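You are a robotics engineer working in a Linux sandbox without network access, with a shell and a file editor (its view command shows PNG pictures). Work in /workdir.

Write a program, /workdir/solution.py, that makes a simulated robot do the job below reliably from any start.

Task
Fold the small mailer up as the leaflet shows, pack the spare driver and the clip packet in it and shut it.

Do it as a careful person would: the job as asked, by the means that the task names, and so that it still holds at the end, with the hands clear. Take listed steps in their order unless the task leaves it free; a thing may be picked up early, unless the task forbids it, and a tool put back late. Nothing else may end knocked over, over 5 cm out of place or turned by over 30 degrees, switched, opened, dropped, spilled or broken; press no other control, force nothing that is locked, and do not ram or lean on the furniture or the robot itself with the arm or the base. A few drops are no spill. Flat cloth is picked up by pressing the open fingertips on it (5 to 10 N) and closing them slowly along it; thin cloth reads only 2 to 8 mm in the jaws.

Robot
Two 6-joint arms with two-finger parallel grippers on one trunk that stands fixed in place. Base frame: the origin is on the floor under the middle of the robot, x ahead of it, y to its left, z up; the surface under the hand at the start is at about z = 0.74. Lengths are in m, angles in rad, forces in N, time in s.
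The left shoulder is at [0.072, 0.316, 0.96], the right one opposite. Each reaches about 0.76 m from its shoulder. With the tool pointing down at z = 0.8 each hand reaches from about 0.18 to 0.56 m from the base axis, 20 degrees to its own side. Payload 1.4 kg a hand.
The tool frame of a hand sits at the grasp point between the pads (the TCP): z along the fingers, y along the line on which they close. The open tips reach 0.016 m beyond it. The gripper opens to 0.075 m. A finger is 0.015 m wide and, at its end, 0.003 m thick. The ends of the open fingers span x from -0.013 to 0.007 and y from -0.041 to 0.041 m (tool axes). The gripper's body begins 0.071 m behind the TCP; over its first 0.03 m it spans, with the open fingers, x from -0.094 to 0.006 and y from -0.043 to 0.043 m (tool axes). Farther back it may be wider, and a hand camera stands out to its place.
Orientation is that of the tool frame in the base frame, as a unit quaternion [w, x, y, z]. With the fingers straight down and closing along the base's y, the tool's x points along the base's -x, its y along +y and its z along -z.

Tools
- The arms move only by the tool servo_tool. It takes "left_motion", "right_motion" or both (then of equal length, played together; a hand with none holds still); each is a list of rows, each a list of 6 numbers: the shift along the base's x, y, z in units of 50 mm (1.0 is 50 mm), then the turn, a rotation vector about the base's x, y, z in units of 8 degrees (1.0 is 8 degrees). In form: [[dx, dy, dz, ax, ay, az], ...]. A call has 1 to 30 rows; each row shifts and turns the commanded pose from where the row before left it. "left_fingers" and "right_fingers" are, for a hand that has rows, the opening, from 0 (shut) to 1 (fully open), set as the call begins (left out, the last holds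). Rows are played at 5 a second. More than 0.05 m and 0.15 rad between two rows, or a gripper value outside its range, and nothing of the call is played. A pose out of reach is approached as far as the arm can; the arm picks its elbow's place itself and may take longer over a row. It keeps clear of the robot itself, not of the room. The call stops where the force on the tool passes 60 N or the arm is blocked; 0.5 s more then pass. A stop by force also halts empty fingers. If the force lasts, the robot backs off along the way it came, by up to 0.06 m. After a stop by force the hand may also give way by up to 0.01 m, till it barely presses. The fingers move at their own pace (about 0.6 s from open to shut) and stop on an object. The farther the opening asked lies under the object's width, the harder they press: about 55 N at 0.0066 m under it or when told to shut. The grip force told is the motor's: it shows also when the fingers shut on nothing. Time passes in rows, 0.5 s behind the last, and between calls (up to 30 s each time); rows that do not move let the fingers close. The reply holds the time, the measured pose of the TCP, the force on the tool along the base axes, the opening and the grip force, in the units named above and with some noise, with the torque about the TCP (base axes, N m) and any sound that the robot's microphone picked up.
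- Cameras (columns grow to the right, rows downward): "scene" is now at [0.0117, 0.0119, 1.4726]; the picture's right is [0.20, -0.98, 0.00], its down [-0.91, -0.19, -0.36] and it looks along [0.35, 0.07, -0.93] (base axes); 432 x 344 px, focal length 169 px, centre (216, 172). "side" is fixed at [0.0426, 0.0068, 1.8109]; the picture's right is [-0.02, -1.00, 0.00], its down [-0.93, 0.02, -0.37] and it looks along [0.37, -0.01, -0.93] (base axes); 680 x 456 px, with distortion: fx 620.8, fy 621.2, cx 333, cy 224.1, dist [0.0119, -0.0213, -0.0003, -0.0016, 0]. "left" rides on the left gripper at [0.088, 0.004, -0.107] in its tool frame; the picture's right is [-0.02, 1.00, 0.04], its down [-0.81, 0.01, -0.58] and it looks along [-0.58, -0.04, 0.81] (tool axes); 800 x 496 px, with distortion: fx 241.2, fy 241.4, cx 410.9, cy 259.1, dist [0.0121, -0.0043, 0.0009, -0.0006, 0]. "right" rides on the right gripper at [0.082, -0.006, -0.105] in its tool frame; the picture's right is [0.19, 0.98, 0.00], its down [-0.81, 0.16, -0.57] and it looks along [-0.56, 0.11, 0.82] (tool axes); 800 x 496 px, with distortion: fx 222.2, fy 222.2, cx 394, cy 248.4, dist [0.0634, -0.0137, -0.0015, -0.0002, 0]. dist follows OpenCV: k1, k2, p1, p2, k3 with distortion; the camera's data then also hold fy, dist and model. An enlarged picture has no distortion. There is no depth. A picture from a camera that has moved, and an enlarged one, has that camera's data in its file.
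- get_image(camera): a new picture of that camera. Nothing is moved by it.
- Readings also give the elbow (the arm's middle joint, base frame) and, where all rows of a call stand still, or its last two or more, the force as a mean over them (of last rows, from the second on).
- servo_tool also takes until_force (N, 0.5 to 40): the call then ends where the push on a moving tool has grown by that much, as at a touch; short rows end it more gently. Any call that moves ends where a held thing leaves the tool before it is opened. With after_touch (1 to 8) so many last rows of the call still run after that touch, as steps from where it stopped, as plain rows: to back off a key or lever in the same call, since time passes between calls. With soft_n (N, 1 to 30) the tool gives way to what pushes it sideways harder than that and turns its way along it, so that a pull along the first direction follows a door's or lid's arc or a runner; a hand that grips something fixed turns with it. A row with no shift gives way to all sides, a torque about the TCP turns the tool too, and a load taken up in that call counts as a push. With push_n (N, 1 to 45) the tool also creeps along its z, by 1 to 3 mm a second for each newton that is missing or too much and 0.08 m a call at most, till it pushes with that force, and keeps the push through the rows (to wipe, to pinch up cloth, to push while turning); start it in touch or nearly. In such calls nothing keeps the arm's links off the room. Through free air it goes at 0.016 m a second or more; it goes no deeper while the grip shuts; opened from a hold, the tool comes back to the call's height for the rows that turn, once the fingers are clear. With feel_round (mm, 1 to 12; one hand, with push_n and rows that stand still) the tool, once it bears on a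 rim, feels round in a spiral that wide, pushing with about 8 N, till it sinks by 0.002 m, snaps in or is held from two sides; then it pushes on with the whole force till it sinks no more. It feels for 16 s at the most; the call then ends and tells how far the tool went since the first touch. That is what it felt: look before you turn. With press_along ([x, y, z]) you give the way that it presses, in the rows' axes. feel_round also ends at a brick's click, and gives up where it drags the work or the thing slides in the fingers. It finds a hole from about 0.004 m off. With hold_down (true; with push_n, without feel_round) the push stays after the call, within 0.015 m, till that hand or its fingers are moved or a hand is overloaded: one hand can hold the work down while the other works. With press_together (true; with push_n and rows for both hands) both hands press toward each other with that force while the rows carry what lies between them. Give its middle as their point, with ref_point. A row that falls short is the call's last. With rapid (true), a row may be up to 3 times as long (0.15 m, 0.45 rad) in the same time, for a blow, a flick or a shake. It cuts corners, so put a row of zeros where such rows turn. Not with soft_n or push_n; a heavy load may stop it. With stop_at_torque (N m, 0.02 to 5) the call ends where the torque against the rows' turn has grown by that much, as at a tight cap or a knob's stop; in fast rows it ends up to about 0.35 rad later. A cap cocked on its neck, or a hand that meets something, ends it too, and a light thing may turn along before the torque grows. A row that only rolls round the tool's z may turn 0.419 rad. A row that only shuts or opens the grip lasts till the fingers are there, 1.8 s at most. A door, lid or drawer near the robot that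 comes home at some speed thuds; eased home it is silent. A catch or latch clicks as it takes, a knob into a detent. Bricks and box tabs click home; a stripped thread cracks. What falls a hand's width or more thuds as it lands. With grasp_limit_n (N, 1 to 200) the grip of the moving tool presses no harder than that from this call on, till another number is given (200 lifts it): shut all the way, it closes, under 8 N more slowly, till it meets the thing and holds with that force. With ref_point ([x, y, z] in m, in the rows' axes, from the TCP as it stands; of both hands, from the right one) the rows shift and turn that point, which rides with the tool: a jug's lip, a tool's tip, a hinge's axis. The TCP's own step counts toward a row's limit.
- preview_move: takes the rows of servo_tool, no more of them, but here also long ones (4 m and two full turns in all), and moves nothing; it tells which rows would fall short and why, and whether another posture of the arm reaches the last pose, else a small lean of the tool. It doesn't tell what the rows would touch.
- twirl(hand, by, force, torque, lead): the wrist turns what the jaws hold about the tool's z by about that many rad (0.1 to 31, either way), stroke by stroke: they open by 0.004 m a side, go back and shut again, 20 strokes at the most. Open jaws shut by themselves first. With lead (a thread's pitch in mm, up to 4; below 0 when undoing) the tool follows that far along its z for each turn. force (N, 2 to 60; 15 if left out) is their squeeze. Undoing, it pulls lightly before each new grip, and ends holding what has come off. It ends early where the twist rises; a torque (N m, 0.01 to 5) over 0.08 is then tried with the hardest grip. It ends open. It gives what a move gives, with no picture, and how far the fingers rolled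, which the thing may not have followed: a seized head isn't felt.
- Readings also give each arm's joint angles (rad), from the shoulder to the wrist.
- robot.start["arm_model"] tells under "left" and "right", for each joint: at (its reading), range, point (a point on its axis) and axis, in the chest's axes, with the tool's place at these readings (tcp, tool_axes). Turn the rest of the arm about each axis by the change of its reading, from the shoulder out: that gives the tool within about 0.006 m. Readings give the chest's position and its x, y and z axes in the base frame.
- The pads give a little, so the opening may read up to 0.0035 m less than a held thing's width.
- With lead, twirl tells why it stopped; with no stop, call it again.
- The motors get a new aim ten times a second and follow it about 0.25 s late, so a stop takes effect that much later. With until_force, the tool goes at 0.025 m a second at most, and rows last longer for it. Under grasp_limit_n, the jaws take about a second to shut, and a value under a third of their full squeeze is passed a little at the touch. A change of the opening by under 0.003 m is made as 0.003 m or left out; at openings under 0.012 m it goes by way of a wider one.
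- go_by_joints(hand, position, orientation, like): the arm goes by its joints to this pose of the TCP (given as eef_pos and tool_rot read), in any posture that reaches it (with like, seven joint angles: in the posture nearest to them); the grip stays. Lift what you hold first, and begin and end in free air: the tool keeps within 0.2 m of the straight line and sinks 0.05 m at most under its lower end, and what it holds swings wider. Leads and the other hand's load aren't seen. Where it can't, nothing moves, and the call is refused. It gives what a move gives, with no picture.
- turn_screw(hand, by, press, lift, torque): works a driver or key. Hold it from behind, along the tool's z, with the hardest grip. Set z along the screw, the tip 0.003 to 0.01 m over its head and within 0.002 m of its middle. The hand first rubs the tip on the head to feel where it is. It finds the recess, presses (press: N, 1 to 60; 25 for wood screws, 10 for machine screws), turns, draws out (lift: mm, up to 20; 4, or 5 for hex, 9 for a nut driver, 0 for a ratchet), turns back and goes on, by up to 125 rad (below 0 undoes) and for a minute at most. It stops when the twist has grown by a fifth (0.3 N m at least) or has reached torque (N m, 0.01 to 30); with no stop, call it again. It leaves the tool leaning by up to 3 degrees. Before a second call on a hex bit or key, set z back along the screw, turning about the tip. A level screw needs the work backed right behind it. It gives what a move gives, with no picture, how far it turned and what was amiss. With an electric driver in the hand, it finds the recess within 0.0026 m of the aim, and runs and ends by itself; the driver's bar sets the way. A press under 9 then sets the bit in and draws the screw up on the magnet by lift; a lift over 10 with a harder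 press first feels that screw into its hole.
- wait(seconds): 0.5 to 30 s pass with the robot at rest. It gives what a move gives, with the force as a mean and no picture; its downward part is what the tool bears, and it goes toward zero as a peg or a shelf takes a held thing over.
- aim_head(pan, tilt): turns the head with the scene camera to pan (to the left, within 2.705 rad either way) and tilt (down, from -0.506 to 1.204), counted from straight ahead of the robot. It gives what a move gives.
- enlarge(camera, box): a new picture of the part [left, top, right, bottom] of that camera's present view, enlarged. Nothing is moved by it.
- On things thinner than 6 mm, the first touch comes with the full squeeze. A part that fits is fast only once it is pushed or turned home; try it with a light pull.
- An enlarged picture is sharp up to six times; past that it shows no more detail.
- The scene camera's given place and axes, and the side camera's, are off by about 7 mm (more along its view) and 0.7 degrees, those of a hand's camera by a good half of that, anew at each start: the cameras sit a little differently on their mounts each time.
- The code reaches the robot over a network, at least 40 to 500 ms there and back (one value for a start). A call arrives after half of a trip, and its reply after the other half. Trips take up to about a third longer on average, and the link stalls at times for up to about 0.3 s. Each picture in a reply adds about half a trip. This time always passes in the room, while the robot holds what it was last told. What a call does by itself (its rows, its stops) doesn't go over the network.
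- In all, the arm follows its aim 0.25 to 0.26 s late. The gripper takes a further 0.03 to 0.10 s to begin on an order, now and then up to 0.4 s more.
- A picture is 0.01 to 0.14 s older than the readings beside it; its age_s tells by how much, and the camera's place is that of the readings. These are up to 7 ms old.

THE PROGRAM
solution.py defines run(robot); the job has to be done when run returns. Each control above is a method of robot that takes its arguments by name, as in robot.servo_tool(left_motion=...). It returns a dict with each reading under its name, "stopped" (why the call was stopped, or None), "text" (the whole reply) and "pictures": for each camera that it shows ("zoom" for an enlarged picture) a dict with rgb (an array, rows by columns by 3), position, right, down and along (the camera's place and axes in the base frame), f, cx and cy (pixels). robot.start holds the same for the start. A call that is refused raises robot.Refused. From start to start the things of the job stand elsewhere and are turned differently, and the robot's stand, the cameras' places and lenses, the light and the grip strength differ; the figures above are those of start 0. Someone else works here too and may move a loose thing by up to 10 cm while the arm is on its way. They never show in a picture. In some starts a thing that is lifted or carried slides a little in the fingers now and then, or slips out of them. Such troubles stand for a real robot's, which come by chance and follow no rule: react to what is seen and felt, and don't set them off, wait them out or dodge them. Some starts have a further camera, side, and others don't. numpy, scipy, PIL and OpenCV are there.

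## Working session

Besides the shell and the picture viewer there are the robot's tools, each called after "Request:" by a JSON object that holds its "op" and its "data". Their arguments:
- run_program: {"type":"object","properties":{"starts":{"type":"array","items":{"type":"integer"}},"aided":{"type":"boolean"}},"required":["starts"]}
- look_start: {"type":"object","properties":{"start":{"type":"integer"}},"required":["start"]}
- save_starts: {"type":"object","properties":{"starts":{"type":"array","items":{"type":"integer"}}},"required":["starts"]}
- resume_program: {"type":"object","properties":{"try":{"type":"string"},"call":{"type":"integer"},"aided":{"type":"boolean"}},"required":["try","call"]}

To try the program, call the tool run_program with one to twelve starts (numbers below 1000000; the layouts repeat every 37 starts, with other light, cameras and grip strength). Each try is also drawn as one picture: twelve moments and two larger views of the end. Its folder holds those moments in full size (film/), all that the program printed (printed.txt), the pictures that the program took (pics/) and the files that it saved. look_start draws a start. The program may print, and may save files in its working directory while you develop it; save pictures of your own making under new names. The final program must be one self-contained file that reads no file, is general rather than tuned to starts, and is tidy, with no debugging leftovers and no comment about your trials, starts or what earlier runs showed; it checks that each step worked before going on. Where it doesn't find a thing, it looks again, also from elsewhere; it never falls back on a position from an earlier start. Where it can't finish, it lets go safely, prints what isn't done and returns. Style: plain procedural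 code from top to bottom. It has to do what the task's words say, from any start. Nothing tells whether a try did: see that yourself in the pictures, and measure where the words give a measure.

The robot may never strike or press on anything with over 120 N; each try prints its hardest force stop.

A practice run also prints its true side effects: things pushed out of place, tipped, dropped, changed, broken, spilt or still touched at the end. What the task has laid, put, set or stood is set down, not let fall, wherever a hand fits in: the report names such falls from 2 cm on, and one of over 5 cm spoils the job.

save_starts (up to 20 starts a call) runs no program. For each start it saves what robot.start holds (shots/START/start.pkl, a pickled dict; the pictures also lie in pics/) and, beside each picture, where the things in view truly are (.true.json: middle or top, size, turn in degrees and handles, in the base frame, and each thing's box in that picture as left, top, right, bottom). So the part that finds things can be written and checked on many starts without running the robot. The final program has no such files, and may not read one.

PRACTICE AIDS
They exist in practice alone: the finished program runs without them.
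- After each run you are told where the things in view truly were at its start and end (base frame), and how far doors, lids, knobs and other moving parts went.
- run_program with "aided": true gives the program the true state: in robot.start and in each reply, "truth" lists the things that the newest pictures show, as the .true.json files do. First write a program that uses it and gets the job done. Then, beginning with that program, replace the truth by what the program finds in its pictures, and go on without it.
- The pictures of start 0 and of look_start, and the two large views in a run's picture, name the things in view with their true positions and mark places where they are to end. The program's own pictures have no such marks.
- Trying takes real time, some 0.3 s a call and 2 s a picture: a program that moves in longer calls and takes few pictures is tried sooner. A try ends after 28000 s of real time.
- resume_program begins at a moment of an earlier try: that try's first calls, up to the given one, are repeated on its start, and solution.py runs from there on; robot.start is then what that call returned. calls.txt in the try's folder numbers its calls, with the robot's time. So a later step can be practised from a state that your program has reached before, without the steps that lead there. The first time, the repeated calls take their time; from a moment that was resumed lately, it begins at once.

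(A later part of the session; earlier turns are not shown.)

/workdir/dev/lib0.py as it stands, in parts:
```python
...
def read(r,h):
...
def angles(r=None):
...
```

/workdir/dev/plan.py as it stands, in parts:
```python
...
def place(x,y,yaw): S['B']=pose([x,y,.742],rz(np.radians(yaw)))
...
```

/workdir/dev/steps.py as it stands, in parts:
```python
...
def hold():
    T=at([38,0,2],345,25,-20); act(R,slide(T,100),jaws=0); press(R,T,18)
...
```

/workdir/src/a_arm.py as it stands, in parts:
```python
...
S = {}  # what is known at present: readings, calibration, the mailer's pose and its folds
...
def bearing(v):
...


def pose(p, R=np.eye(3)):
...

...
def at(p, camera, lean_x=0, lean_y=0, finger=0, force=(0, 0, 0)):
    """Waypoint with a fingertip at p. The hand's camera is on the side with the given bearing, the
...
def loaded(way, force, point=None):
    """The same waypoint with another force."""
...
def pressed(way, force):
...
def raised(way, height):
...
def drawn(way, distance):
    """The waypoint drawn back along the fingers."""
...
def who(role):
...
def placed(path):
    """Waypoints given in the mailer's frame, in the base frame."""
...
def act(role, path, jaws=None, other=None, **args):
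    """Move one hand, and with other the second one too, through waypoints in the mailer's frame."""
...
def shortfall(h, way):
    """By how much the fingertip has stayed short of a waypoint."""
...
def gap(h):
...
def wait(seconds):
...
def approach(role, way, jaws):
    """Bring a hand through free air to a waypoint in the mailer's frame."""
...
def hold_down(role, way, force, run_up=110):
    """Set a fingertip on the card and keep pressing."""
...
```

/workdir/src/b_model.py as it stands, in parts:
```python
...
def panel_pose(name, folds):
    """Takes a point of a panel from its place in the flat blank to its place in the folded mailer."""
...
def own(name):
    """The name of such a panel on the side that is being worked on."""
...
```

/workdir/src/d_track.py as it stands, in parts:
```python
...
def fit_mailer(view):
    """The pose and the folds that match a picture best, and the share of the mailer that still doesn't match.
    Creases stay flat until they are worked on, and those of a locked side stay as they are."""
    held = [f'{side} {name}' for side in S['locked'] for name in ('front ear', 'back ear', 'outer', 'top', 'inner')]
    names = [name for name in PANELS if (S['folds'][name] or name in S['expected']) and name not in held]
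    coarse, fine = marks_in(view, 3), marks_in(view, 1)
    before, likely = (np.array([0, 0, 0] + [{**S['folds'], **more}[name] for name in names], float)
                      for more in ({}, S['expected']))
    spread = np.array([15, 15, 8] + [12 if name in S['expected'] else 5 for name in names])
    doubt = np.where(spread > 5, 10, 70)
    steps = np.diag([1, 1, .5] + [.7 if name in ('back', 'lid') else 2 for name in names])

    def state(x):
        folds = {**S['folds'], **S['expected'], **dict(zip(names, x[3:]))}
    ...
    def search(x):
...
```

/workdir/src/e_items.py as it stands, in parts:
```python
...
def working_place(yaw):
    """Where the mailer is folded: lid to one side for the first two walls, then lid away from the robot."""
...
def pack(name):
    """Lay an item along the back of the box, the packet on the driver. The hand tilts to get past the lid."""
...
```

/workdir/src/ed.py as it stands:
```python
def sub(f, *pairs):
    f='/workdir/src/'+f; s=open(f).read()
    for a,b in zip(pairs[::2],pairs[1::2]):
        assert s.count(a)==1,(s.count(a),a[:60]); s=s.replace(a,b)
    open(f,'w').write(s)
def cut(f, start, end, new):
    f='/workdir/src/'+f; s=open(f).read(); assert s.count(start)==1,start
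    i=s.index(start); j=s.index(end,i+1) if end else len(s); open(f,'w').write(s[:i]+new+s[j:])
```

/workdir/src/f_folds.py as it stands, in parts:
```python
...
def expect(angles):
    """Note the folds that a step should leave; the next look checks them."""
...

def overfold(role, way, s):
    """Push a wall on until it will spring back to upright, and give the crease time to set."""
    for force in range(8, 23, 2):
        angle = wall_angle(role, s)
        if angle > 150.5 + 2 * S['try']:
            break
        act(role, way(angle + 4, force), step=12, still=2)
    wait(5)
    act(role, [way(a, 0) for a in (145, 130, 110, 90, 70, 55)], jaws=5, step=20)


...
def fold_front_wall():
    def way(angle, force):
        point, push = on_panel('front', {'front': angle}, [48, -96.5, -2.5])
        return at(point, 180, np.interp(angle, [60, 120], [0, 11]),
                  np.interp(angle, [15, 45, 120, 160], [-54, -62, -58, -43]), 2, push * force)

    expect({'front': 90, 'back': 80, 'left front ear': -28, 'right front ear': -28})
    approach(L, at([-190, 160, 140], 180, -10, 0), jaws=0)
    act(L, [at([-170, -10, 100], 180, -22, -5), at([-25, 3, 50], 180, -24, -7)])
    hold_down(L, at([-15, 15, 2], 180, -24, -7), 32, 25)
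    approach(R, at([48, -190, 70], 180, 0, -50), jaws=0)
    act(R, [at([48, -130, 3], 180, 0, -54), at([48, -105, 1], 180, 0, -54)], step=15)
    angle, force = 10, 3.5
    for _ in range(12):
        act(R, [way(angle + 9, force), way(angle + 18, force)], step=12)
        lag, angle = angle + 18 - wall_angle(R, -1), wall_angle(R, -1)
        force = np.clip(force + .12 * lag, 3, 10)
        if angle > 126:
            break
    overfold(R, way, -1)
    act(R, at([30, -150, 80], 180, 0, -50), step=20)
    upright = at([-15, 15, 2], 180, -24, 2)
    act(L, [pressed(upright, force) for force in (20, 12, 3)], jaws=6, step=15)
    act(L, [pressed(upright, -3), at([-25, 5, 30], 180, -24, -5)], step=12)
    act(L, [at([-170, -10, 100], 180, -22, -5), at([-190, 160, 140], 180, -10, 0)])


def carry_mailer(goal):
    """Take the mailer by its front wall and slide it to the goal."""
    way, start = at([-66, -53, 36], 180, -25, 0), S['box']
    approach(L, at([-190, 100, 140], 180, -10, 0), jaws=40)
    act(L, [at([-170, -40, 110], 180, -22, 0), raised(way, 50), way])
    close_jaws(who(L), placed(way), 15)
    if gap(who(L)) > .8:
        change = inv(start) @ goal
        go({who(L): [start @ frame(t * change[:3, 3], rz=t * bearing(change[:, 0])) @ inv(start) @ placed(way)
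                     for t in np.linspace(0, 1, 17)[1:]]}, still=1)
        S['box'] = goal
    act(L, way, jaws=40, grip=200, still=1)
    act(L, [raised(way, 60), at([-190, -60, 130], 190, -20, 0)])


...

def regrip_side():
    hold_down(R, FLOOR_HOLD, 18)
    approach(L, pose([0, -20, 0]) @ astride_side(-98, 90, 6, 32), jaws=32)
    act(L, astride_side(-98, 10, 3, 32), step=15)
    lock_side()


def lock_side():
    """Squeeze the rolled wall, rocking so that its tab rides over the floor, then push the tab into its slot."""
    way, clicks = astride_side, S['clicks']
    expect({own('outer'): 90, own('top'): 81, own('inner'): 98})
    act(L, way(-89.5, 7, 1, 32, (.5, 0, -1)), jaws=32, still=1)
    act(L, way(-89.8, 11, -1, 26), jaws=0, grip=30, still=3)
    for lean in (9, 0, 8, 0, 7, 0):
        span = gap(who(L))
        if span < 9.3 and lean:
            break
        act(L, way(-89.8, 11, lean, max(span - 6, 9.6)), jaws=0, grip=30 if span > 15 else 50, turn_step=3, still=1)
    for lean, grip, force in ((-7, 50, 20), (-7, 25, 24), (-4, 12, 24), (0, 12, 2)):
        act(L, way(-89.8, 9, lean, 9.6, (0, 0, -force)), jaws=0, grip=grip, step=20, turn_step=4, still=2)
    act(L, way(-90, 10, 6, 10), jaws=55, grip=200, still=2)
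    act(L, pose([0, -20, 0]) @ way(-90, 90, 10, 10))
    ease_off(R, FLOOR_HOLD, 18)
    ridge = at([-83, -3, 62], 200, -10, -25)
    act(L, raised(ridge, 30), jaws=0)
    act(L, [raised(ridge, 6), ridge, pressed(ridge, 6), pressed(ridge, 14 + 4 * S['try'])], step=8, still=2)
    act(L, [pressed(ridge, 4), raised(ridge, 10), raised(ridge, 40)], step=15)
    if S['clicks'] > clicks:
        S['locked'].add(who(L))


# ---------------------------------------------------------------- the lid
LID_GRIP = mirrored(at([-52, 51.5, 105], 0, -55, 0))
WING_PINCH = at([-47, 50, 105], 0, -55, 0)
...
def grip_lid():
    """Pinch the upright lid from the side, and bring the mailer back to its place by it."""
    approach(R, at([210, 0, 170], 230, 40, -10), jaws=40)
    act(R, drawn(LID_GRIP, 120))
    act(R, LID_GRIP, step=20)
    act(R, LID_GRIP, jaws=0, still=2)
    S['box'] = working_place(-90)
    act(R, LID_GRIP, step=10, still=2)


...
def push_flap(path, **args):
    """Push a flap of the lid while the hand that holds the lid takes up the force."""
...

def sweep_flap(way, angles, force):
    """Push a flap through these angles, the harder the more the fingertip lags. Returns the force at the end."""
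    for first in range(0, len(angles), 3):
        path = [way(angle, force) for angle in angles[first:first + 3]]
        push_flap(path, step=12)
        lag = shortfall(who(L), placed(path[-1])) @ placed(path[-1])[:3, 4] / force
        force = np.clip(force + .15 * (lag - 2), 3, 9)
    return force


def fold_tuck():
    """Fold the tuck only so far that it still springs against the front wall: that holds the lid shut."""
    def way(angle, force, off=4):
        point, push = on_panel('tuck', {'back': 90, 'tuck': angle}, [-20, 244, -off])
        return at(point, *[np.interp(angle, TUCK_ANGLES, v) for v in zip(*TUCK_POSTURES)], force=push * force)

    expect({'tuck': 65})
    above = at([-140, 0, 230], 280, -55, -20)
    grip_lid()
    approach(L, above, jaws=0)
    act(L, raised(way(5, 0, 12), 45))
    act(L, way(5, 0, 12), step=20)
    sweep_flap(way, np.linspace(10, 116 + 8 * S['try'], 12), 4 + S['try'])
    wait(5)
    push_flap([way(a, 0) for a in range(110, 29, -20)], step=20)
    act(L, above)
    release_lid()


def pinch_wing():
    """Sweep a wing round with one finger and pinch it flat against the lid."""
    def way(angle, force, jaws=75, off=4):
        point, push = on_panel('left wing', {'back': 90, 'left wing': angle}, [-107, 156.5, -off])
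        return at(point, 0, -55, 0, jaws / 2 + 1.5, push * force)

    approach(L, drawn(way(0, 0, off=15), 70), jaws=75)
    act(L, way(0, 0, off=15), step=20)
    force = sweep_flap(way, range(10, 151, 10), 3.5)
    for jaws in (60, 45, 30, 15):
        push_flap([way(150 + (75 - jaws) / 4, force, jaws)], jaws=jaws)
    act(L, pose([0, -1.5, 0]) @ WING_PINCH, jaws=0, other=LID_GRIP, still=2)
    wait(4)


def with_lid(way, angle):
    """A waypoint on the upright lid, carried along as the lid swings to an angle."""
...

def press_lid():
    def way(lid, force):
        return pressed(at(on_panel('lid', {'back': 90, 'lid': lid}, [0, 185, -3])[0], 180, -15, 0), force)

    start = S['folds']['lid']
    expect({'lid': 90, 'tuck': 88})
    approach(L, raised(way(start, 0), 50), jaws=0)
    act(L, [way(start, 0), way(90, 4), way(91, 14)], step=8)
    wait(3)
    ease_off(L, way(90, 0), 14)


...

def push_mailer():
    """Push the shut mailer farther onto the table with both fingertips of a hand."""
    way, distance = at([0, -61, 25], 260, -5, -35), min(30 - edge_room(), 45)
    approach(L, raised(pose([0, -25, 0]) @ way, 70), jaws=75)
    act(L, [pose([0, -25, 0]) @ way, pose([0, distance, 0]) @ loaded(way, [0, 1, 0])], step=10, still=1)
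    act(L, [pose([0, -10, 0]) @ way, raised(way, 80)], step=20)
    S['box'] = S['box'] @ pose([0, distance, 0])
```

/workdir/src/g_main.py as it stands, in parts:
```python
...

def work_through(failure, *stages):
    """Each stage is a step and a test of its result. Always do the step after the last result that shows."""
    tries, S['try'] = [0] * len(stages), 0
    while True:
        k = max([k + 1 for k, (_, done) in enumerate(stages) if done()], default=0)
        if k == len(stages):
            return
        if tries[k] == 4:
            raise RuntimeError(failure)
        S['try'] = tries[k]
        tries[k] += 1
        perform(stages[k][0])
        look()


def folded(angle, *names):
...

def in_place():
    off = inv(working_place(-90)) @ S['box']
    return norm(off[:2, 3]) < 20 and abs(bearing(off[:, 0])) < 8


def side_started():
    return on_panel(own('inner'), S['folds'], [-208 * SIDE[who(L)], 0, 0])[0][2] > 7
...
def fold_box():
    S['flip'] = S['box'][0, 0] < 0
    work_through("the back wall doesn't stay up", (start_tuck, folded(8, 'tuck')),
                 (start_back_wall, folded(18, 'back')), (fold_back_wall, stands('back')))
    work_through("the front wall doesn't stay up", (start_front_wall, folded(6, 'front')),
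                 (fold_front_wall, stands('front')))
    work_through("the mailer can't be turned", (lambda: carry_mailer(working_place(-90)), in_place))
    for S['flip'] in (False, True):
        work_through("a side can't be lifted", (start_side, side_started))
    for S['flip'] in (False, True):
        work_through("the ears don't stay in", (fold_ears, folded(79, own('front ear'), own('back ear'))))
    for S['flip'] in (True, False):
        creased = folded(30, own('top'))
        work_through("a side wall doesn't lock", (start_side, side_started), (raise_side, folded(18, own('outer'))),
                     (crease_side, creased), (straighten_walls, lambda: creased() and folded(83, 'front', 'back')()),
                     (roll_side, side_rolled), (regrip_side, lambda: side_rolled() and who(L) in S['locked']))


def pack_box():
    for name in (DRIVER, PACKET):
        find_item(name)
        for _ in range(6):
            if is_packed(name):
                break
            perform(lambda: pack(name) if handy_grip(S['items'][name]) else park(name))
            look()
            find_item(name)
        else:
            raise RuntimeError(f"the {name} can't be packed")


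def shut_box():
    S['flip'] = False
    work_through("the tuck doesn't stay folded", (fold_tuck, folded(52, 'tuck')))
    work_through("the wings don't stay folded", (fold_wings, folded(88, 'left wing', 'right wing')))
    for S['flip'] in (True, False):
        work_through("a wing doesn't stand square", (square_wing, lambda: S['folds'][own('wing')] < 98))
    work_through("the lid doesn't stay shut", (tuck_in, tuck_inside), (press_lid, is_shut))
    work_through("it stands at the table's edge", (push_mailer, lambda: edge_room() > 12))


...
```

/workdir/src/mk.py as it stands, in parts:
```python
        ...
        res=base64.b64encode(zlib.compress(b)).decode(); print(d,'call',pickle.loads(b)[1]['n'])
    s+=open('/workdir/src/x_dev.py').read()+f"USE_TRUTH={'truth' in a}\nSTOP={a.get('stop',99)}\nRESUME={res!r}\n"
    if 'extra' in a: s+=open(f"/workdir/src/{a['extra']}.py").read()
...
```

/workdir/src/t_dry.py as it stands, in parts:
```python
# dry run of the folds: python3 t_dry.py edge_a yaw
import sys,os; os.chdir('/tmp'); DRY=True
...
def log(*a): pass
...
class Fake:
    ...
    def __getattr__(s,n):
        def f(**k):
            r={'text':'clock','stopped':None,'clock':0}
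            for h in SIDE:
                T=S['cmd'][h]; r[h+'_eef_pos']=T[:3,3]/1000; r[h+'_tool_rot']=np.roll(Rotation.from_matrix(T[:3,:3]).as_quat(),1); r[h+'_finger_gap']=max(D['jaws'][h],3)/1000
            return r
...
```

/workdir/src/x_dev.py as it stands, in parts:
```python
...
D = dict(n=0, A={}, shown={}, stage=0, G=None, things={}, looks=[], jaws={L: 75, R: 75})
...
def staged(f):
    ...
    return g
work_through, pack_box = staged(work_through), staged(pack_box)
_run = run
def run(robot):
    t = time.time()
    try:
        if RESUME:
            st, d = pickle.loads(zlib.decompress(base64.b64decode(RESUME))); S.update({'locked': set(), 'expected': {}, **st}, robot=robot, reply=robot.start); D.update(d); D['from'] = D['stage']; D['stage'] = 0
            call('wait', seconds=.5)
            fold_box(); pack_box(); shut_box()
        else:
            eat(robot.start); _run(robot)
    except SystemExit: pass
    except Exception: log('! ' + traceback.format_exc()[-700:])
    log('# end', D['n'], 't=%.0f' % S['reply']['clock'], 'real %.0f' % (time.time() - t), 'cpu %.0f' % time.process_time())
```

View /workdir/v/a.png

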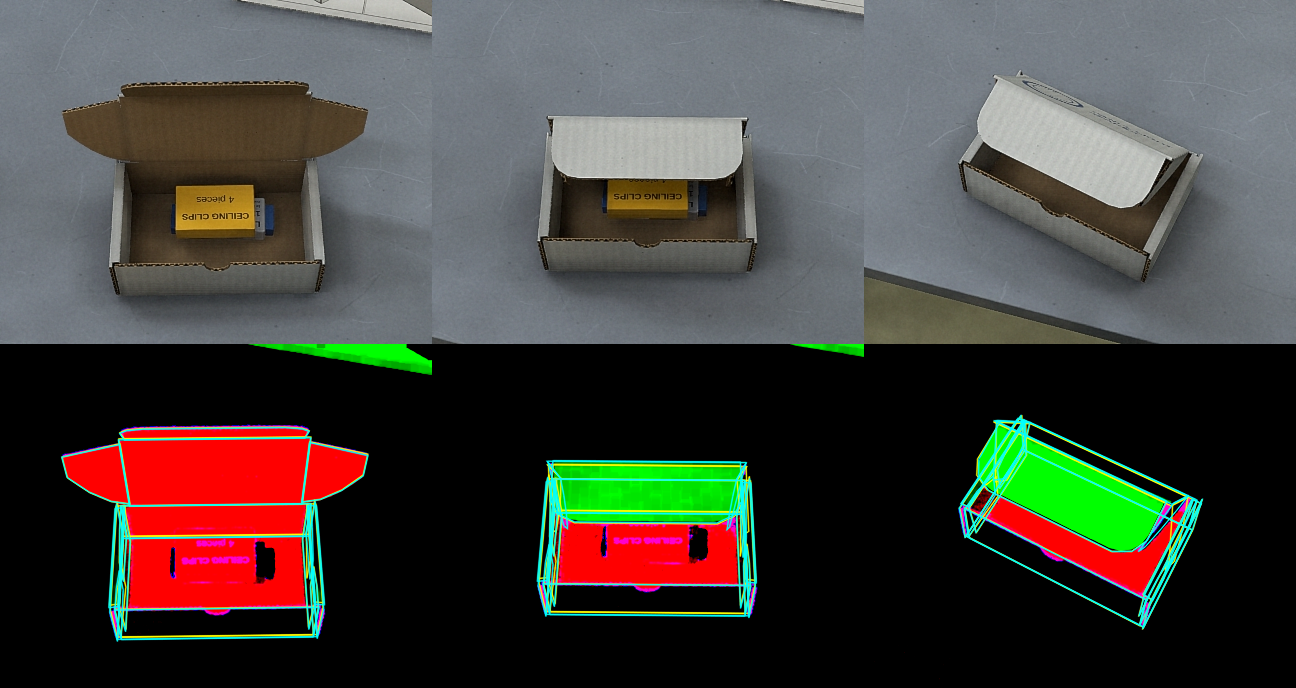

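```bash
cd /workdir; cat > /tmp/e.py <<'E'
exec(open('/workdir/src/ed.py').read())
sub('d_track.py','''for name in ('front ear', 'back ear', 'outer', 'top', 'inner')]
''','''for name in ('front ear', 'back ear', 'outer', 'top', 'inner')]
    held += ['front', 'back'] if S['locked'] else []
''')
sub('f_folds.py',
'''def overfold(role, way, s):
    """Push a wall on until it will spring back to upright, and give the crease time to set."""
''','''def push_against(role, path, hold, **args):
    """Push along a path while the other hand, which is at the waypoint hold, takes up the force along y."""
    other = None if hold is None else [loaded(hold, hold[:3, 4] - [0, way[1, 4], 0]) for way in path]
    act(role, path, other=other, **args)


def overfold(role, way, s, hold=None):
    """Push a wall on until it will spring back to upright, and give the crease time to set."""
''',
"act(role, way(angle + 4, force), step=12, still=2)","push_against(role, [way(angle + 4, force)], hold, step=12, still=2)",
"act(role, [way(a, 0) for a in (145, 130, 110, 90, 70, 55)], jaws=5, step=20)","push_against(role, [way(a, 0) for a in (145, 130, 110, 90, 70, 55)], hold, jaws=5, step=20)",
"[0, way[1, 4], 0]","[0, .7 * way[1, 4], 0]","takes up the force along y","takes up most of the force along y",
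"[48, -96.5, -2.5]","[48, -99, -2.5]",
'''    hold_down(L, at([-15, 15, 2], 180, -24, -7), 32, 25)
''','''    floor = at([-15, 15, 2], 180, -24, -7)
    hold_down(L, floor, 32, 25)
''',
"act(R, [way(angle + 9, force), way(angle + 18, force)], step=12)","push_against(R, [way(angle + 9, force), way(angle + 18, force)], pressed(floor, 32), step=12)",
"overfold(R, way, -1)","overfold(R, way, -1, pressed(floor, 32))",
'''def carry_mailer(goal):
    """Take the mailer by its front wall and slide it to the goal."""
    way, start = at([-66, -53, 36], 180, -25, 0), S['box']
    approach(L, at([-190, 100, 140], 180, -10, 0), jaws=40)
    act(L, [at([-170, -40, 110], 180, -22, 0), raised(way, 50), way])
''','''def carry_mailer():
    """Take the mailer by its front wall, or by its lid while that wall is down, and slide it to its place."""
    wall, way = 'front', at([-52, -51.5, 36], 180, -25, 0)
    if S['folds']['front'] < 70:
        wall, way = 'back', at([-62, 51.5, 115], 180, -40, 0)
    way = panel_pose(wall, S['folds']) @ inv(panel_pose(wall, {wall: 90})) @ way
    start, goal, clear = S['box'], S['place'], pose([-100, 0, 15]) @ drawn(way, 70)
    approach(L, at([-200, 100, 140], 180, -10, 0), jaws=40)
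    act(L, [clear, drawn(way, 70), way])
''',
'''                     for t in np.linspace(0, 1, 17)[1:]]}, still=1)''','''                     for t in np.linspace(0, 1, 3 + int(abs(bearing(change[:, 0])) / 6))[1:]]}, still=1)''',
'''    act(L, [raised(way, 60), at([-190, -60, 130], 190, -20, 0)])''','''    act(L, [drawn(way, 70), clear])''',
'''        S['locked'].add(who(L))
''','''        S['locked'].add(who(L))
        expect({'front': 89.3, 'back': 91.2, own('front ear'): 89.5, own('back ear'): 89.5})
''',
'''    act(R, drawn(LID_GRIP, 120))
    act(R, LID_GRIP, step=20)
    act(R, LID_GRIP, jaws=0, still=2)
    S['box'] = working_place(-90)
''','''    way = with_lid(LID_GRIP, S['folds']['lid'])
    act(R, drawn(way, 120))
    act(R, way, step=20)
    act(R, way, jaws=0, still=2)
    S['box'] = S['place']
''',
'''def sweep_flap(way, angles, force):
    """Push a flap through these angles, the harder the more the fingertip lags. Returns the force at the end."""
    for first in range(0, len(angles), 3):
        path = [way(angle, force) for angle in angles[first:first + 3]]
        push_flap(path, step=12)
        lag = shortfall(who(L), placed(path[-1])) @ placed(path[-1])[:3, 4] / force
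        force = np.clip(force + .15 * (lag - 2), 3, 9)
    return force
''','''def sweep_flap(way, goal, force):
    """Push a flap round to the goal. Where the fingertip lags, wait for it and push harder. Returns the last force."""
    angle = 0
    for _ in range(14):
        aim = min(angle + 24, goal)
        path = [way((angle + aim) / 2, force), way(aim, force)]
        push_flap(path, step=12)
        lag = shortfall(who(L), placed(path[1])) @ placed(path[1])[:3, 4] / force
        angle, force = aim - np.clip(2 * (lag - 4), 0, 24), np.clip(force + .15 * (lag - 1), 3, 9)
        if angle == goal:
            break
    return force
''',
"sweep_flap(way, np.linspace(10, 116 + 8 * S['try'], 12), 4 + S['try'])","sweep_flap(way, 118 + 6 * S['try'], 4.5 + S['try'])",
'''    """Sweep a wing round with one finger and pinch it flat against the lid."""''','''    """Sweep a wing round with one finger and pinch it flat against the lid: then two layers are in the jaws."""''',
'''    act(L, way(0, 0, off=15), step=20)
    force = sweep_flap(way, range(10, 151, 10), 3.5)
    for jaws in (60, 45, 30, 15):
        push_flap([way(150 + (75 - jaws) / 4, force, jaws)], jaws=jaws)
    act(L, pose([0, -1.5, 0]) @ WING_PINCH, jaws=0, other=LID_GRIP, still=2)
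    wait(4)
''','''    for attempt in range(3):
        act(L, way(0, 0, off=15), step=20)
        force = sweep_flap(way, 150, 3.5 + attempt)
        for jaws in (60, 45, 30, 15):
            push_flap([way(150 + (75 - jaws) / 4, force, jaws)], jaws=jaws)
        act(L, pose([0, -1.5, 0]) @ WING_PINCH, jaws=0, other=LID_GRIP, still=2)
        wait(4)
        if gap(who(L)) > 3.6:
            return
        act(L, WING_PINCH, jaws=75, still=2)
        act(L, [drawn(WING_PINCH, 130), drawn(way(0, 0, off=15), 70)])
    raise InterruptedError('the wing slips off the finger')
''')
sub('g_main.py','''        perform(stages[k][0])
''','''        bring_to_place()
        perform(stages[k][0])
''',
'''def work_through(''','''def bring_to_place():
    """Carry the mailer to its place, if it has strayed from there and can be gripped."""
    for _ in range(4):
        off = inv(S['place']) @ S['box']
        if norm(off[:2, 3]) < 25 and abs(bearing(off[:, 0])) < 7 or S['folds']['back'] < 65 or S['folds']['tuck'] > 45:
            return
        perform(carry_mailer)
        look()
    raise RuntimeError("it can't be brought to its place")


def work_through(''',
'''def in_place():
    off = inv(working_place(-90)) @ S['box']
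    return norm(off[:2, 3]) < 20 and abs(bearing(off[:, 0])) < 8


''','',
'''    S['flip'] = S['box'][0, 0] < 0
''','''    S['flip'] = S['box'][0, 0] < 0
    S['place'] = working_place(180 * S['flip'])
''',
'''    work_through("the mailer can't be turned", (lambda: carry_mailer(working_place(-90)), in_place))
''','''    S['place'] = working_place(-90)
    bring_to_place()
''',
'''            perform(lambda: pack(name)''','''            bring_to_place()
            perform(lambda: pack(name)''',
"folded(88, 'left wing', 'right wing')","folded(55, 'left wing', 'right wing')",
'''        work_through("a wing doesn't stand square", (square_wing, lambda: S['folds'][own('wing')] < 98))
''','''        perform(square_wing)
        look()
''')
sub('x_dev.py',"work_through, pack_box = staged(work_through), staged(pack_box)","""work_through, pack_box = staged(work_through), staged(pack_box)
def skipping(f): return lambda *a: None if D['stage'] < D.get('from', 0) else f(*a)
bring_to_place, perform, look = skipping(bring_to_place), skipping(perform), skipping(look)""")
sub('t_dry.py',"fold_box()\n","if len(sys.argv)>3: exec(sys.argv[3]); sys.exit()\nfold_box()\n")
E
python3 /tmp/e.py; python3 src/mk.py; for e in 220 400; do python3 src/t_dry.py $e 0 | grep -v 'lock_side\|put_down' | cut -c1-150; for a in -18 18; do python3 src/t_dry.py $e 0 "S['place']=working_place(0); S['box']=S['place']@frame([0,20,0],rz=$a); S['folds'].update(back=80,front=35,tuck=18); bring_to_place(); S['place']=working_place(-90); S['box']=S['place']@frame([0,20,0],rz=$a); S['folds'].update({'front':90,'left front ear':88,'left back ear':88,'left outer':30,'left top':47,'left inner':15}); print('-'); bring_to_place()"; done; done
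```

```text
carry_mailer carry_mailer+12 {'HIT left left wing': -25, 'HIT left lid': -25, 'HIT left tuck': -28}
fold_wings let_go+9 {'REACH left': 2}
405 (np.float64(327.0310879784515), np.float64(51.0), 'raise_side') (np.float64(291.9766076771758), np.float64(122.72340970588482), 'fold_back_wall')
-
carry_mailer approach+3 {'REACH left': -16}
-
start_tuck pry+17 {'LEAD': -125}
carry_mailer carry_mailer+12 {'HIT left left wing': -25, 'HIT left lid': -25, 'HIT left tuck': -28}
fold_wings let_go+9 {'REACH left': 0}
fold_wings let_go+9 {'REACH left': 0}
fold_wings let_go+9 {'REACH left': 0}
409 (np.float64(327.0310879784515), np.float64(51.0), 'raise_side') (np.float64(291.9766076771758), np.float64(122.72340970588482), 'fold_back_wall')
-
-Traceback (most recent call last):
  File "/workdir/src/t_dry.py", line 55, in <module>
    if len(sys.argv)>3: exec(sys.argv[3]); sys.exit()
                        ~~~~^^^^^^^^^^^^^
  File "<string>", line 1, in <module>
  File "<string>", line 1953, in <lambda>
  File "<string>", line 1701, in bring_to_place
RuntimeError: it can't be brought to its place
```

```bash
cd /workdir; cat > /tmp/e.py <<'E'
exec(open('/workdir/src/ed.py').read())
sub('f_folds.py',"    approach(L, at([-200, 100, 140], 180, -10, 0), jaws=40)\n","    round_the_lid = at([-200, 100, 140], 180, -10, 0)\n    approach(L, round_the_lid if abs(start[0, 0]) > .7 else clear, jaws=40)\n")
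sub('t_dry.py',"max(D['jaws'][h],3)","max(D['jaws'][h],4)")
E
python3 /tmp/e.py; python3 src/mk.py; for e in 220 400; do python3 src/t_dry.py $e 0 | grep -v 'lock_side\|put_down\|carry_mailer+13' | cut -c1-100; for a in -18 18; do python3 src/t_dry.py $e 0 "S['place']=working_place(-90); S['box']=S['place']@frame([0,20,0],rz=$a); S['folds'].update({'back':80,'front':90,'left front ear':88,'left back ear':88,'left outer':30,'left top':47,'left inner':15}); bring_to_place()"; done; done
cat > dev/b.sh <<'E'
# b.sh RUN START...: only what is unusual (repeats, cuts, big moves, tracker errors)
cd /workdir; r=$1; shift; for s in "$@"; do python3 - runs/$(printf %03d $r)_start$s/log.txt $s <<'P'
import sys,re
out=[]; L=open(sys.argv[1]).read().split('\n'); drags=sum(l.startswith('- drag') for l in L); last=None
for l in L:
    w=l.split()
    if l.startswith('- edge'): out.append('e'+','.join(w[2:]))
    if l.startswith('= '):
        mv=[abs(int(x)) for x in re.search(r'moved\(([^)]*)',l)[1].split()]; err=re.search(r'err \[([^]]*)',l)
        bad=[m[0] for m in re.finditer(r'(\w+)=(-?\d+)/(-?\d+)',l) if abs(int(m[2])-int(m[3]))>6 and int(m[3])>=0 and m[1][1:] not in('top','inner')]
        last=re.sub(r'err \[[^]]*\] tilt \S+ |moved\(-?[0-4] -?[0-4] -?[0-2]\) ?','',l[2:])
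        if max(mv[:2])>12 or mv[2]>5 or bad or 'views' in l or err and max(abs(float(x)) for x in err[1].split())>2.5: out.append(l[2:]); last=None
    if l.startswith('> ') and w[-1] in '123' and len(w)>3 and w[2]!='<lambda>': out+= [f'AGAIN({last or w[2]})']
    if l.startswith('> ') and w[2] in('regrip_side','press_lid','push_mailer'): out.append(l[2:])
    if l.startswith('!') and not re.search(r'let_go\+|heard: click|held thing left|wait\+1',l): out.append(re.sub(r'^! (TEXT )?|; the commanded.*|approached as far.*','',l)[:90])
    if l.startswith('# end') or 'Error' in l: out.append((last or '')+' '+l)
print(f'[{sys.argv[2]}] {drags} strokes;','|'.join(out))
P
done
E
bash dev/b.sh 87 2 13
```

```text
385 (np.float64(327.0310879784515), np.float64(51.0), 'raise_side') (np.float64(291.9766076771758), 
start_tuck pry+17 {'LEAD': -125}
389 (np.float64(327.0310879784515), np.float64(51.0), 'raise_side') (np.float64(291.9766076771758), 
[2] 4 strokes; e268,0.08|AGAIN(499 fold_tuck moved(-4 -8 1) tuck=27 Ltop=81/85)|613 tuck_in moved(-1 8 -3) lid=88/91 tuck=85/88 Ltop=81/85 Lwing=89 Rwing=91/89 # end 613 t=1206 real 1353 cpu 113
[13] 5 strokes; e258,0.26|AGAIN(335 fold_ears back=73 Rfe=90 Rbe=75)|AGAIN(529 fold_tuck moved(-2 -6 1) tuck=28)|588 fold_wings moved(-3 6 -0) err [-0.3 -2.5  0.1] tilt 0 lid=24 tuck=63/70 Lwing=92/104 Rwing=86/104|AGAIN(fold_wings)|631 fold_wings moved(32 -41 -28) lid=31 tuck=64/70 Lwing=107/103 Rwing=73/103 views 3|AGAIN(fold_wings)|CUT 633 fold_wings a pose is out of reach|643 fold_wings moved(0 -0 -0) tuck=62/70 Rwing=73/103|AGAIN(fold_wings)|CUT 645 fold_wings a pose is out of reach|655 fold_wings moved(0 0 0) tuck=61/70 Rwing=72/103| # end 663 t=1338 real 1473 cpu 134
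```

Request:
{"op": "run_program", "data": {"starts": [3,13,37,38,44,49,64,69,41,42], "aided": true}}

```text
start 3: the program ran to its end; ended at 1521 s after 656 calls; force stops 0; side effects: none; picture: runs/088_start3/film.png
truly, at the start (base frame, m): small mailer middle [0.515, -0.053, 0.74], turned 86.0 degrees; spare driver middle [0.337, -0.386, 0.747], turned -141.0 degrees; small mailer inside top [0.511, -0.052, 0.741], turned 86.0 degrees; clip packet middle [0.39, 0.242, 0.746], turned -104.0 degrees; small mailer left lid wing middle [0.349, -0.139, 0.74], turned to 0.0 degrees (shut 90.0, open 0.0); small mailer right lid wing middle [0.363, 0.057, 0.74], turned to 0.0 degrees (shut 90.0, open 0.0); small mailer tuck flap middle [0.281, -0.036, 0.74], turned to -0.0 degrees (shut 90.0, open 0.0); small mailer left back ear middle [0.428, -0.154, 0.74], turned to 0.0 degrees (shut 90.0, open 0.0); small mailer lid middle [0.356, -0.041, 0.74], turned to -0.0 degrees (shut 90.0, open 0.0); small mailer left wall top middle [0.504, -0.202, 0.74], turned to -0.0 degrees (shut 90.0, open 0.0); small mailer left inner wall middle [0.502, -0.234, 0.74], turned to -0.0 degrees (shut 90.0, open 0.0); small mailer left outer wall middle [0.507, -0.17, 0.74], turned to -0.0 degrees (shut 90.0, open 0.0); small mailer right back ear middle [0.444, 0.06, 0.74], turned to 0.0 degrees (shut 90.0, open 0.0); small mailer back wall middle [0.435, -0.047, 0.74], turned to -0.0 degrees (shut 90.0, open 0.0); small mailer left front ear middle [0.586, -0.166, 0.74], turned to -0.0 degrees (shut 90.0, open 0.0); small mailer right outer wall middle [0.524, 0.065, 0.74], turned to -0.0 degrees (shut 90.0, open 0.0)
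truly, at the end (base frame, m): small mailer middle [0.427, -0.004, 0.74], turned -93.0 degrees; spare driver middle [0.44, 0.003, 0.75], turned -91.0 degrees; clip packet middle [0.437, -0.004, 0.766], turned 89.0 degrees; small mailer right wall top middle [0.422, -0.089, 0.798], turned to 90.8 degrees (shut 90.0, open 0.0); small mailer left wall top middle [0.431, 0.082, 0.798], turned to 90.3 degrees (shut 90.0, open 0.0); small mailer right front ear middle [0.393, -0.087, 0.768], turned to 89.4 degrees (shut 90.0, open 0.0); small mailer right lid wing middle [0.422, -0.08, 0.78], turned to 90.2 degrees (shut 90.0, open 0.0); small mailer right outer wall middle [0.422, -0.092, 0.769], turned to 89.5 degrees (shut 90.0, open 0.0); small mailer left front ear middle [0.402, 0.083, 0.768], turned to 89.4 degrees (shut 90.0, open 0.0); small mailer right inner wall middle [0.422, -0.085, 0.769], turned to 88.5 degrees (shut 90.0, open 0.0); small mailer left lid wing middle [0.43, 0.074, 0.78], turned to 88.9 degrees (shut 90.0, open 0.0); small mailer left outer wall middle [0.431, 0.085, 0.769], turned to 89.5 degrees (shut 90.0, open 0.0); small mailer left inner wall middle [0.431, 0.078, 0.769], turned to 89.0 degrees (shut 90.0, open 0.0); small mailer right back ear middle [0.451, -0.09, 0.767], turned to 89.4 degrees (shut 90.0, open 0.0); small mailer left back ear middle [0.46, 0.08, 0.767], turned to 89.4 degrees (shut 90.0, open 0.0); small mailer lid middle [0.427, -0.004, 0.801], turned to 85.1 degrees (shut 90.0, open 0.0)
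truly, parts that move: small mailer left lid wing turns from 90 (shut) to 0 (open) degrees: 0 at the start, 0 to 172 on the way, 88.9 at the end; small mailer right lid wing turns from 90 (shut) to 0 (open) degrees: 0 at the start, -0.8 to 172 on the way, 90.2 at the end; small mailer tuck flap turns from 90 (shut) to 0 (open) degrees: -0 at the start, -0.1 to 124.6 on the way, 94.1 at the end; small mailer left back ear turns from 90 (shut) to 0 (open) degrees: 0 at the start, -22.2 to 150 on the way, 89.4 at the end; small mailer lid turns from 90 (shut) to 0 (open) degrees: -0 at the start, -1.2 to 91.4 on the way, 85.1 at the end; small mailer left wall top turns from 90 (shut) to 0 (open) degrees: -0 at the start, -0 to 99 on the way, 90.3 at the end; small mailer left inner wall turns from 90 (shut) to 0 (open) degrees: -0 at the start, -0.3 to 111.3 on the way, 89 at the end; small mailer left outer wall turns from 90 (shut) to 0 (open) degrees: -0 at the start, -0.1 to 90.4 on the way, 89.5 at the end
The mailer is not shut: the lid doesn't stay shut.

start 13: the program ran to its end; ended at 1398 s after 710 calls; force stops 0; side effects: none; picture: runs/088_start13/film.png
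truly, at the start (base frame, m): small mailer middle [0.436, -0.203, 0.743], turned -32.0 degrees; spare driver middle [0.572, 0.225, 0.75], turned -55.0 degrees; small mailer inside top [0.438, -0.199, 0.745], turned -32.0 degrees; clip packet middle [0.344, -0.399, 0.75], turned 53.0 degrees; small mailer left front ear middle [0.303, -0.214, 0.743], turned to -0.0 degrees (shut 90.0, open 0.0); small mailer front wall middle [0.394, -0.271, 0.743], turned to 0.0 degrees (shut 90.0, open 0.0); small mailer left outer wall middle [0.336, -0.141, 0.743], turned to -0.0 degrees (shut 90.0, open 0.0); small mailer left wall top middle [0.309, -0.124, 0.743], turned to -0.0 degrees (shut 90.0, open 0.0); small mailer left inner wall middle [0.282, -0.108, 0.743], turned to -0.0 degrees (shut 90.0, open 0.0); small mailer left back ear middle [0.386, -0.079, 0.743], turned to 0.0 degrees (shut 90.0, open 0.0); small mailer right front ear middle [0.486, -0.326, 0.743], turned to -0.0 degrees (shut 90.0, open 0.0); small mailer back wall middle [0.479, -0.134, 0.743], turned to -0.0 degrees (shut 90.0, open 0.0); small mailer right outer wall middle [0.536, -0.264, 0.743], turned to -0.0 degrees (shut 90.0, open 0.0); small mailer right wall top middle [0.564, -0.281, 0.743], turned to -0.0 degrees (shut 90.0, open 0.0); small mailer left lid wing middle [0.437, -0.015, 0.743], turned to 0.0 degrees (shut 90.0, open 0.0); small mailer right back ear middle [0.569, -0.192, 0.743], turned to 0.0 degrees (shut 90.0, open 0.0)
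truly, at the end (base frame, m): small mailer middle [0.422, -0.003, 0.743], turned -90.0 degrees; spare driver middle [0.44, -0.007, 0.753], turned 88.0 degrees; small mailer inside top [0.426, -0.003, 0.745], turned -90.0 degrees; clip packet middle [0.437, -0.001, 0.771], turned 90.0 degrees; small mailer right wall top middle [0.422, -0.088, 0.802], turned to 83.2 degrees (shut 90.0, open 0.0); small mailer left wall top middle [0.423, 0.083, 0.802], turned to 82.1 degrees (shut 90.0, open 0.0); small mailer right front ear middle [0.392, -0.088, 0.771], turned to 89.4 degrees (shut 90.0, open 0.0); small mailer right outer wall middle [0.422, -0.091, 0.773], turned to 89.6 degrees (shut 90.0, open 0.0); small mailer left front ear middle [0.393, 0.083, 0.771], turned to 89.4 degrees (shut 90.0, open 0.0); small mailer right inner wall middle [0.422, -0.084, 0.774], turned to 96.0 degrees (shut 90.0, open 0.0); small mailer left outer wall middle [0.423, 0.086, 0.773], turned to 89.6 degrees (shut 90.0, open 0.0); small mailer right lid wing middle [0.423, -0.08, 0.778], turned to 90.1 degrees (shut 90.0, open 0.0); small mailer left inner wall middle [0.423, 0.079, 0.774], turned to 97.1 degrees (shut 90.0, open 0.0); small mailer left lid wing middle [0.424, 0.075, 0.778], turned to 89.0 degrees (shut 90.0, open 0.0); small mailer right back ear middle [0.45, -0.088, 0.771], turned to 89.5 degrees (shut 90.0, open 0.0); small mailer left back ear middle [0.451, 0.082, 0.771], turned to 89.5 degrees (shut 90.0, open 0.0)
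truly, parts that move: small mailer left front ear turns from 90 (shut) to 0 (open) degrees: -0 at the start, -56.8 to 151 on the way, 89.4 at the end; small mailer front wall turns from 90 (shut) to 0 (open) degrees: 0 at the start, 0 to 154.4 on the way, 89.3 at the end; small mailer left outer wall turns from 90 (shut) to 0 (open) degrees: -0 at the start, -0.1 to 90.4 on the way, 89.6 at the end; small mailer left wall top turns from 90 (shut) to 0 (open) degrees: -0 at the start, -0 to 98.8 on the way, 82.1 at the end; small mailer left inner wall turns from 90 (shut) to 0 (open) degrees: -0 at the start, -0.1 to 110.8 on the way, 97.1 at the end; small mailer left back ear turns from 90 (shut) to 0 (open) degrees: 0 at the start, -44.7 to 155.9 on the way, 89.5 at the end; small mailer right front ear turns from 90 (shut) to 0 (open) degrees: -0 at the start, -50.9 to 153.3 on the way, 89.4 at the end; small mailer back wall turns from 90 (shut) to 0 (open) degrees: -0 at the start, -0 to 152.8 on the way, 91.1 at the end
The mailer is not shut: the lid doesn't stay shut.

start 37: the program ran to its end; ended at 1322 s after 598 calls; force stops 0; side effects: none; picture: runs/088_start37/film.png
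truly, at the start (base frame, m): small mailer middle [0.383, 0.188, 0.741], turned 150.0 degrees; spare driver middle [0.456, -0.223, 0.748], turned -79.0 degrees; small mailer inside top [0.381, 0.185, 0.743], turned 150.0 degrees; clip packet middle [0.469, 0.362, 0.749], turned 50.0 degrees; small mailer right front ear middle [0.331, 0.311, 0.741], turned to -0.0 degrees (shut 90.0, open 0.0); small mailer right inner wall middle [0.227, 0.28, 0.741], turned to -0.0 degrees (shut 90.0, open 0.0); small mailer right wall top middle [0.254, 0.264, 0.741], turned to -0.0 degrees (shut 90.0, open 0.0); small mailer right outer wall middle [0.282, 0.248, 0.741], turned to -0.0 degrees (shut 90.0, open 0.0); small mailer tuck flap middle [0.264, -0.014, 0.741], turned to -0.0 degrees (shut 90.0, open 0.0); small mailer front wall middle [0.424, 0.257, 0.741], turned to 0.0 degrees (shut 90.0, open 0.0)
truly, at the end (base frame, m): small mailer middle [0.414, 0.012, 0.741], turned -89.0 degrees; spare driver middle [0.434, 0.014, 0.751], turned -90.0 degrees; small mailer inside top [0.418, 0.012, 0.743], turned -89.0 degrees; clip packet middle [0.428, 0.01, 0.769], turned -90.0 degrees; small mailer left wall top middle [0.413, 0.097, 0.8], turned to 85.7 degrees (shut 90.0, open 0.0); small mailer left front ear middle [0.384, 0.097, 0.769], turned to 89.4 degrees (shut 90.0, open 0.0); small mailer left outer wall middle [0.413, 0.101, 0.771], turned to 89.5 degrees (shut 90.0, open 0.0); small mailer left inner wall middle [0.414, 0.094, 0.772], turned to 93.6 degrees (shut 90.0, open 0.0); small mailer right wall top middle [0.415, -0.073, 0.8], turned to 84.0 degrees (shut 90.0, open 0.0); small mailer left lid wing middle [0.415, 0.09, 0.776], turned to 89.0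 degrees (shut 90.0, open 0.0); small mailer left back ear middle [0.442, 0.098, 0.769], turned to 89.5 degrees (shut 90.0, open 0.0); small mailer right front ear middle [0.386, -0.073, 0.769], turned to 89.4 degrees (shut 90.0, open 0.0); small mailer right outer wall middle [0.415, -0.076, 0.771], turned to 89.5 degrees (shut 90.0, open 0.0); small mailer right inner wall middle [0.415, -0.069, 0.772], turned to 95.3 degrees (shut 90.0, open 0.0); small mailer right lid wing middle [0.416, -0.065, 0.776], turned to 89.0 degrees (shut 90.0, open 0.0); small mailer right back ear middle [0.444, -0.073, 0.769], turned to 89.5 degrees (shut 90.0, open 0.0)
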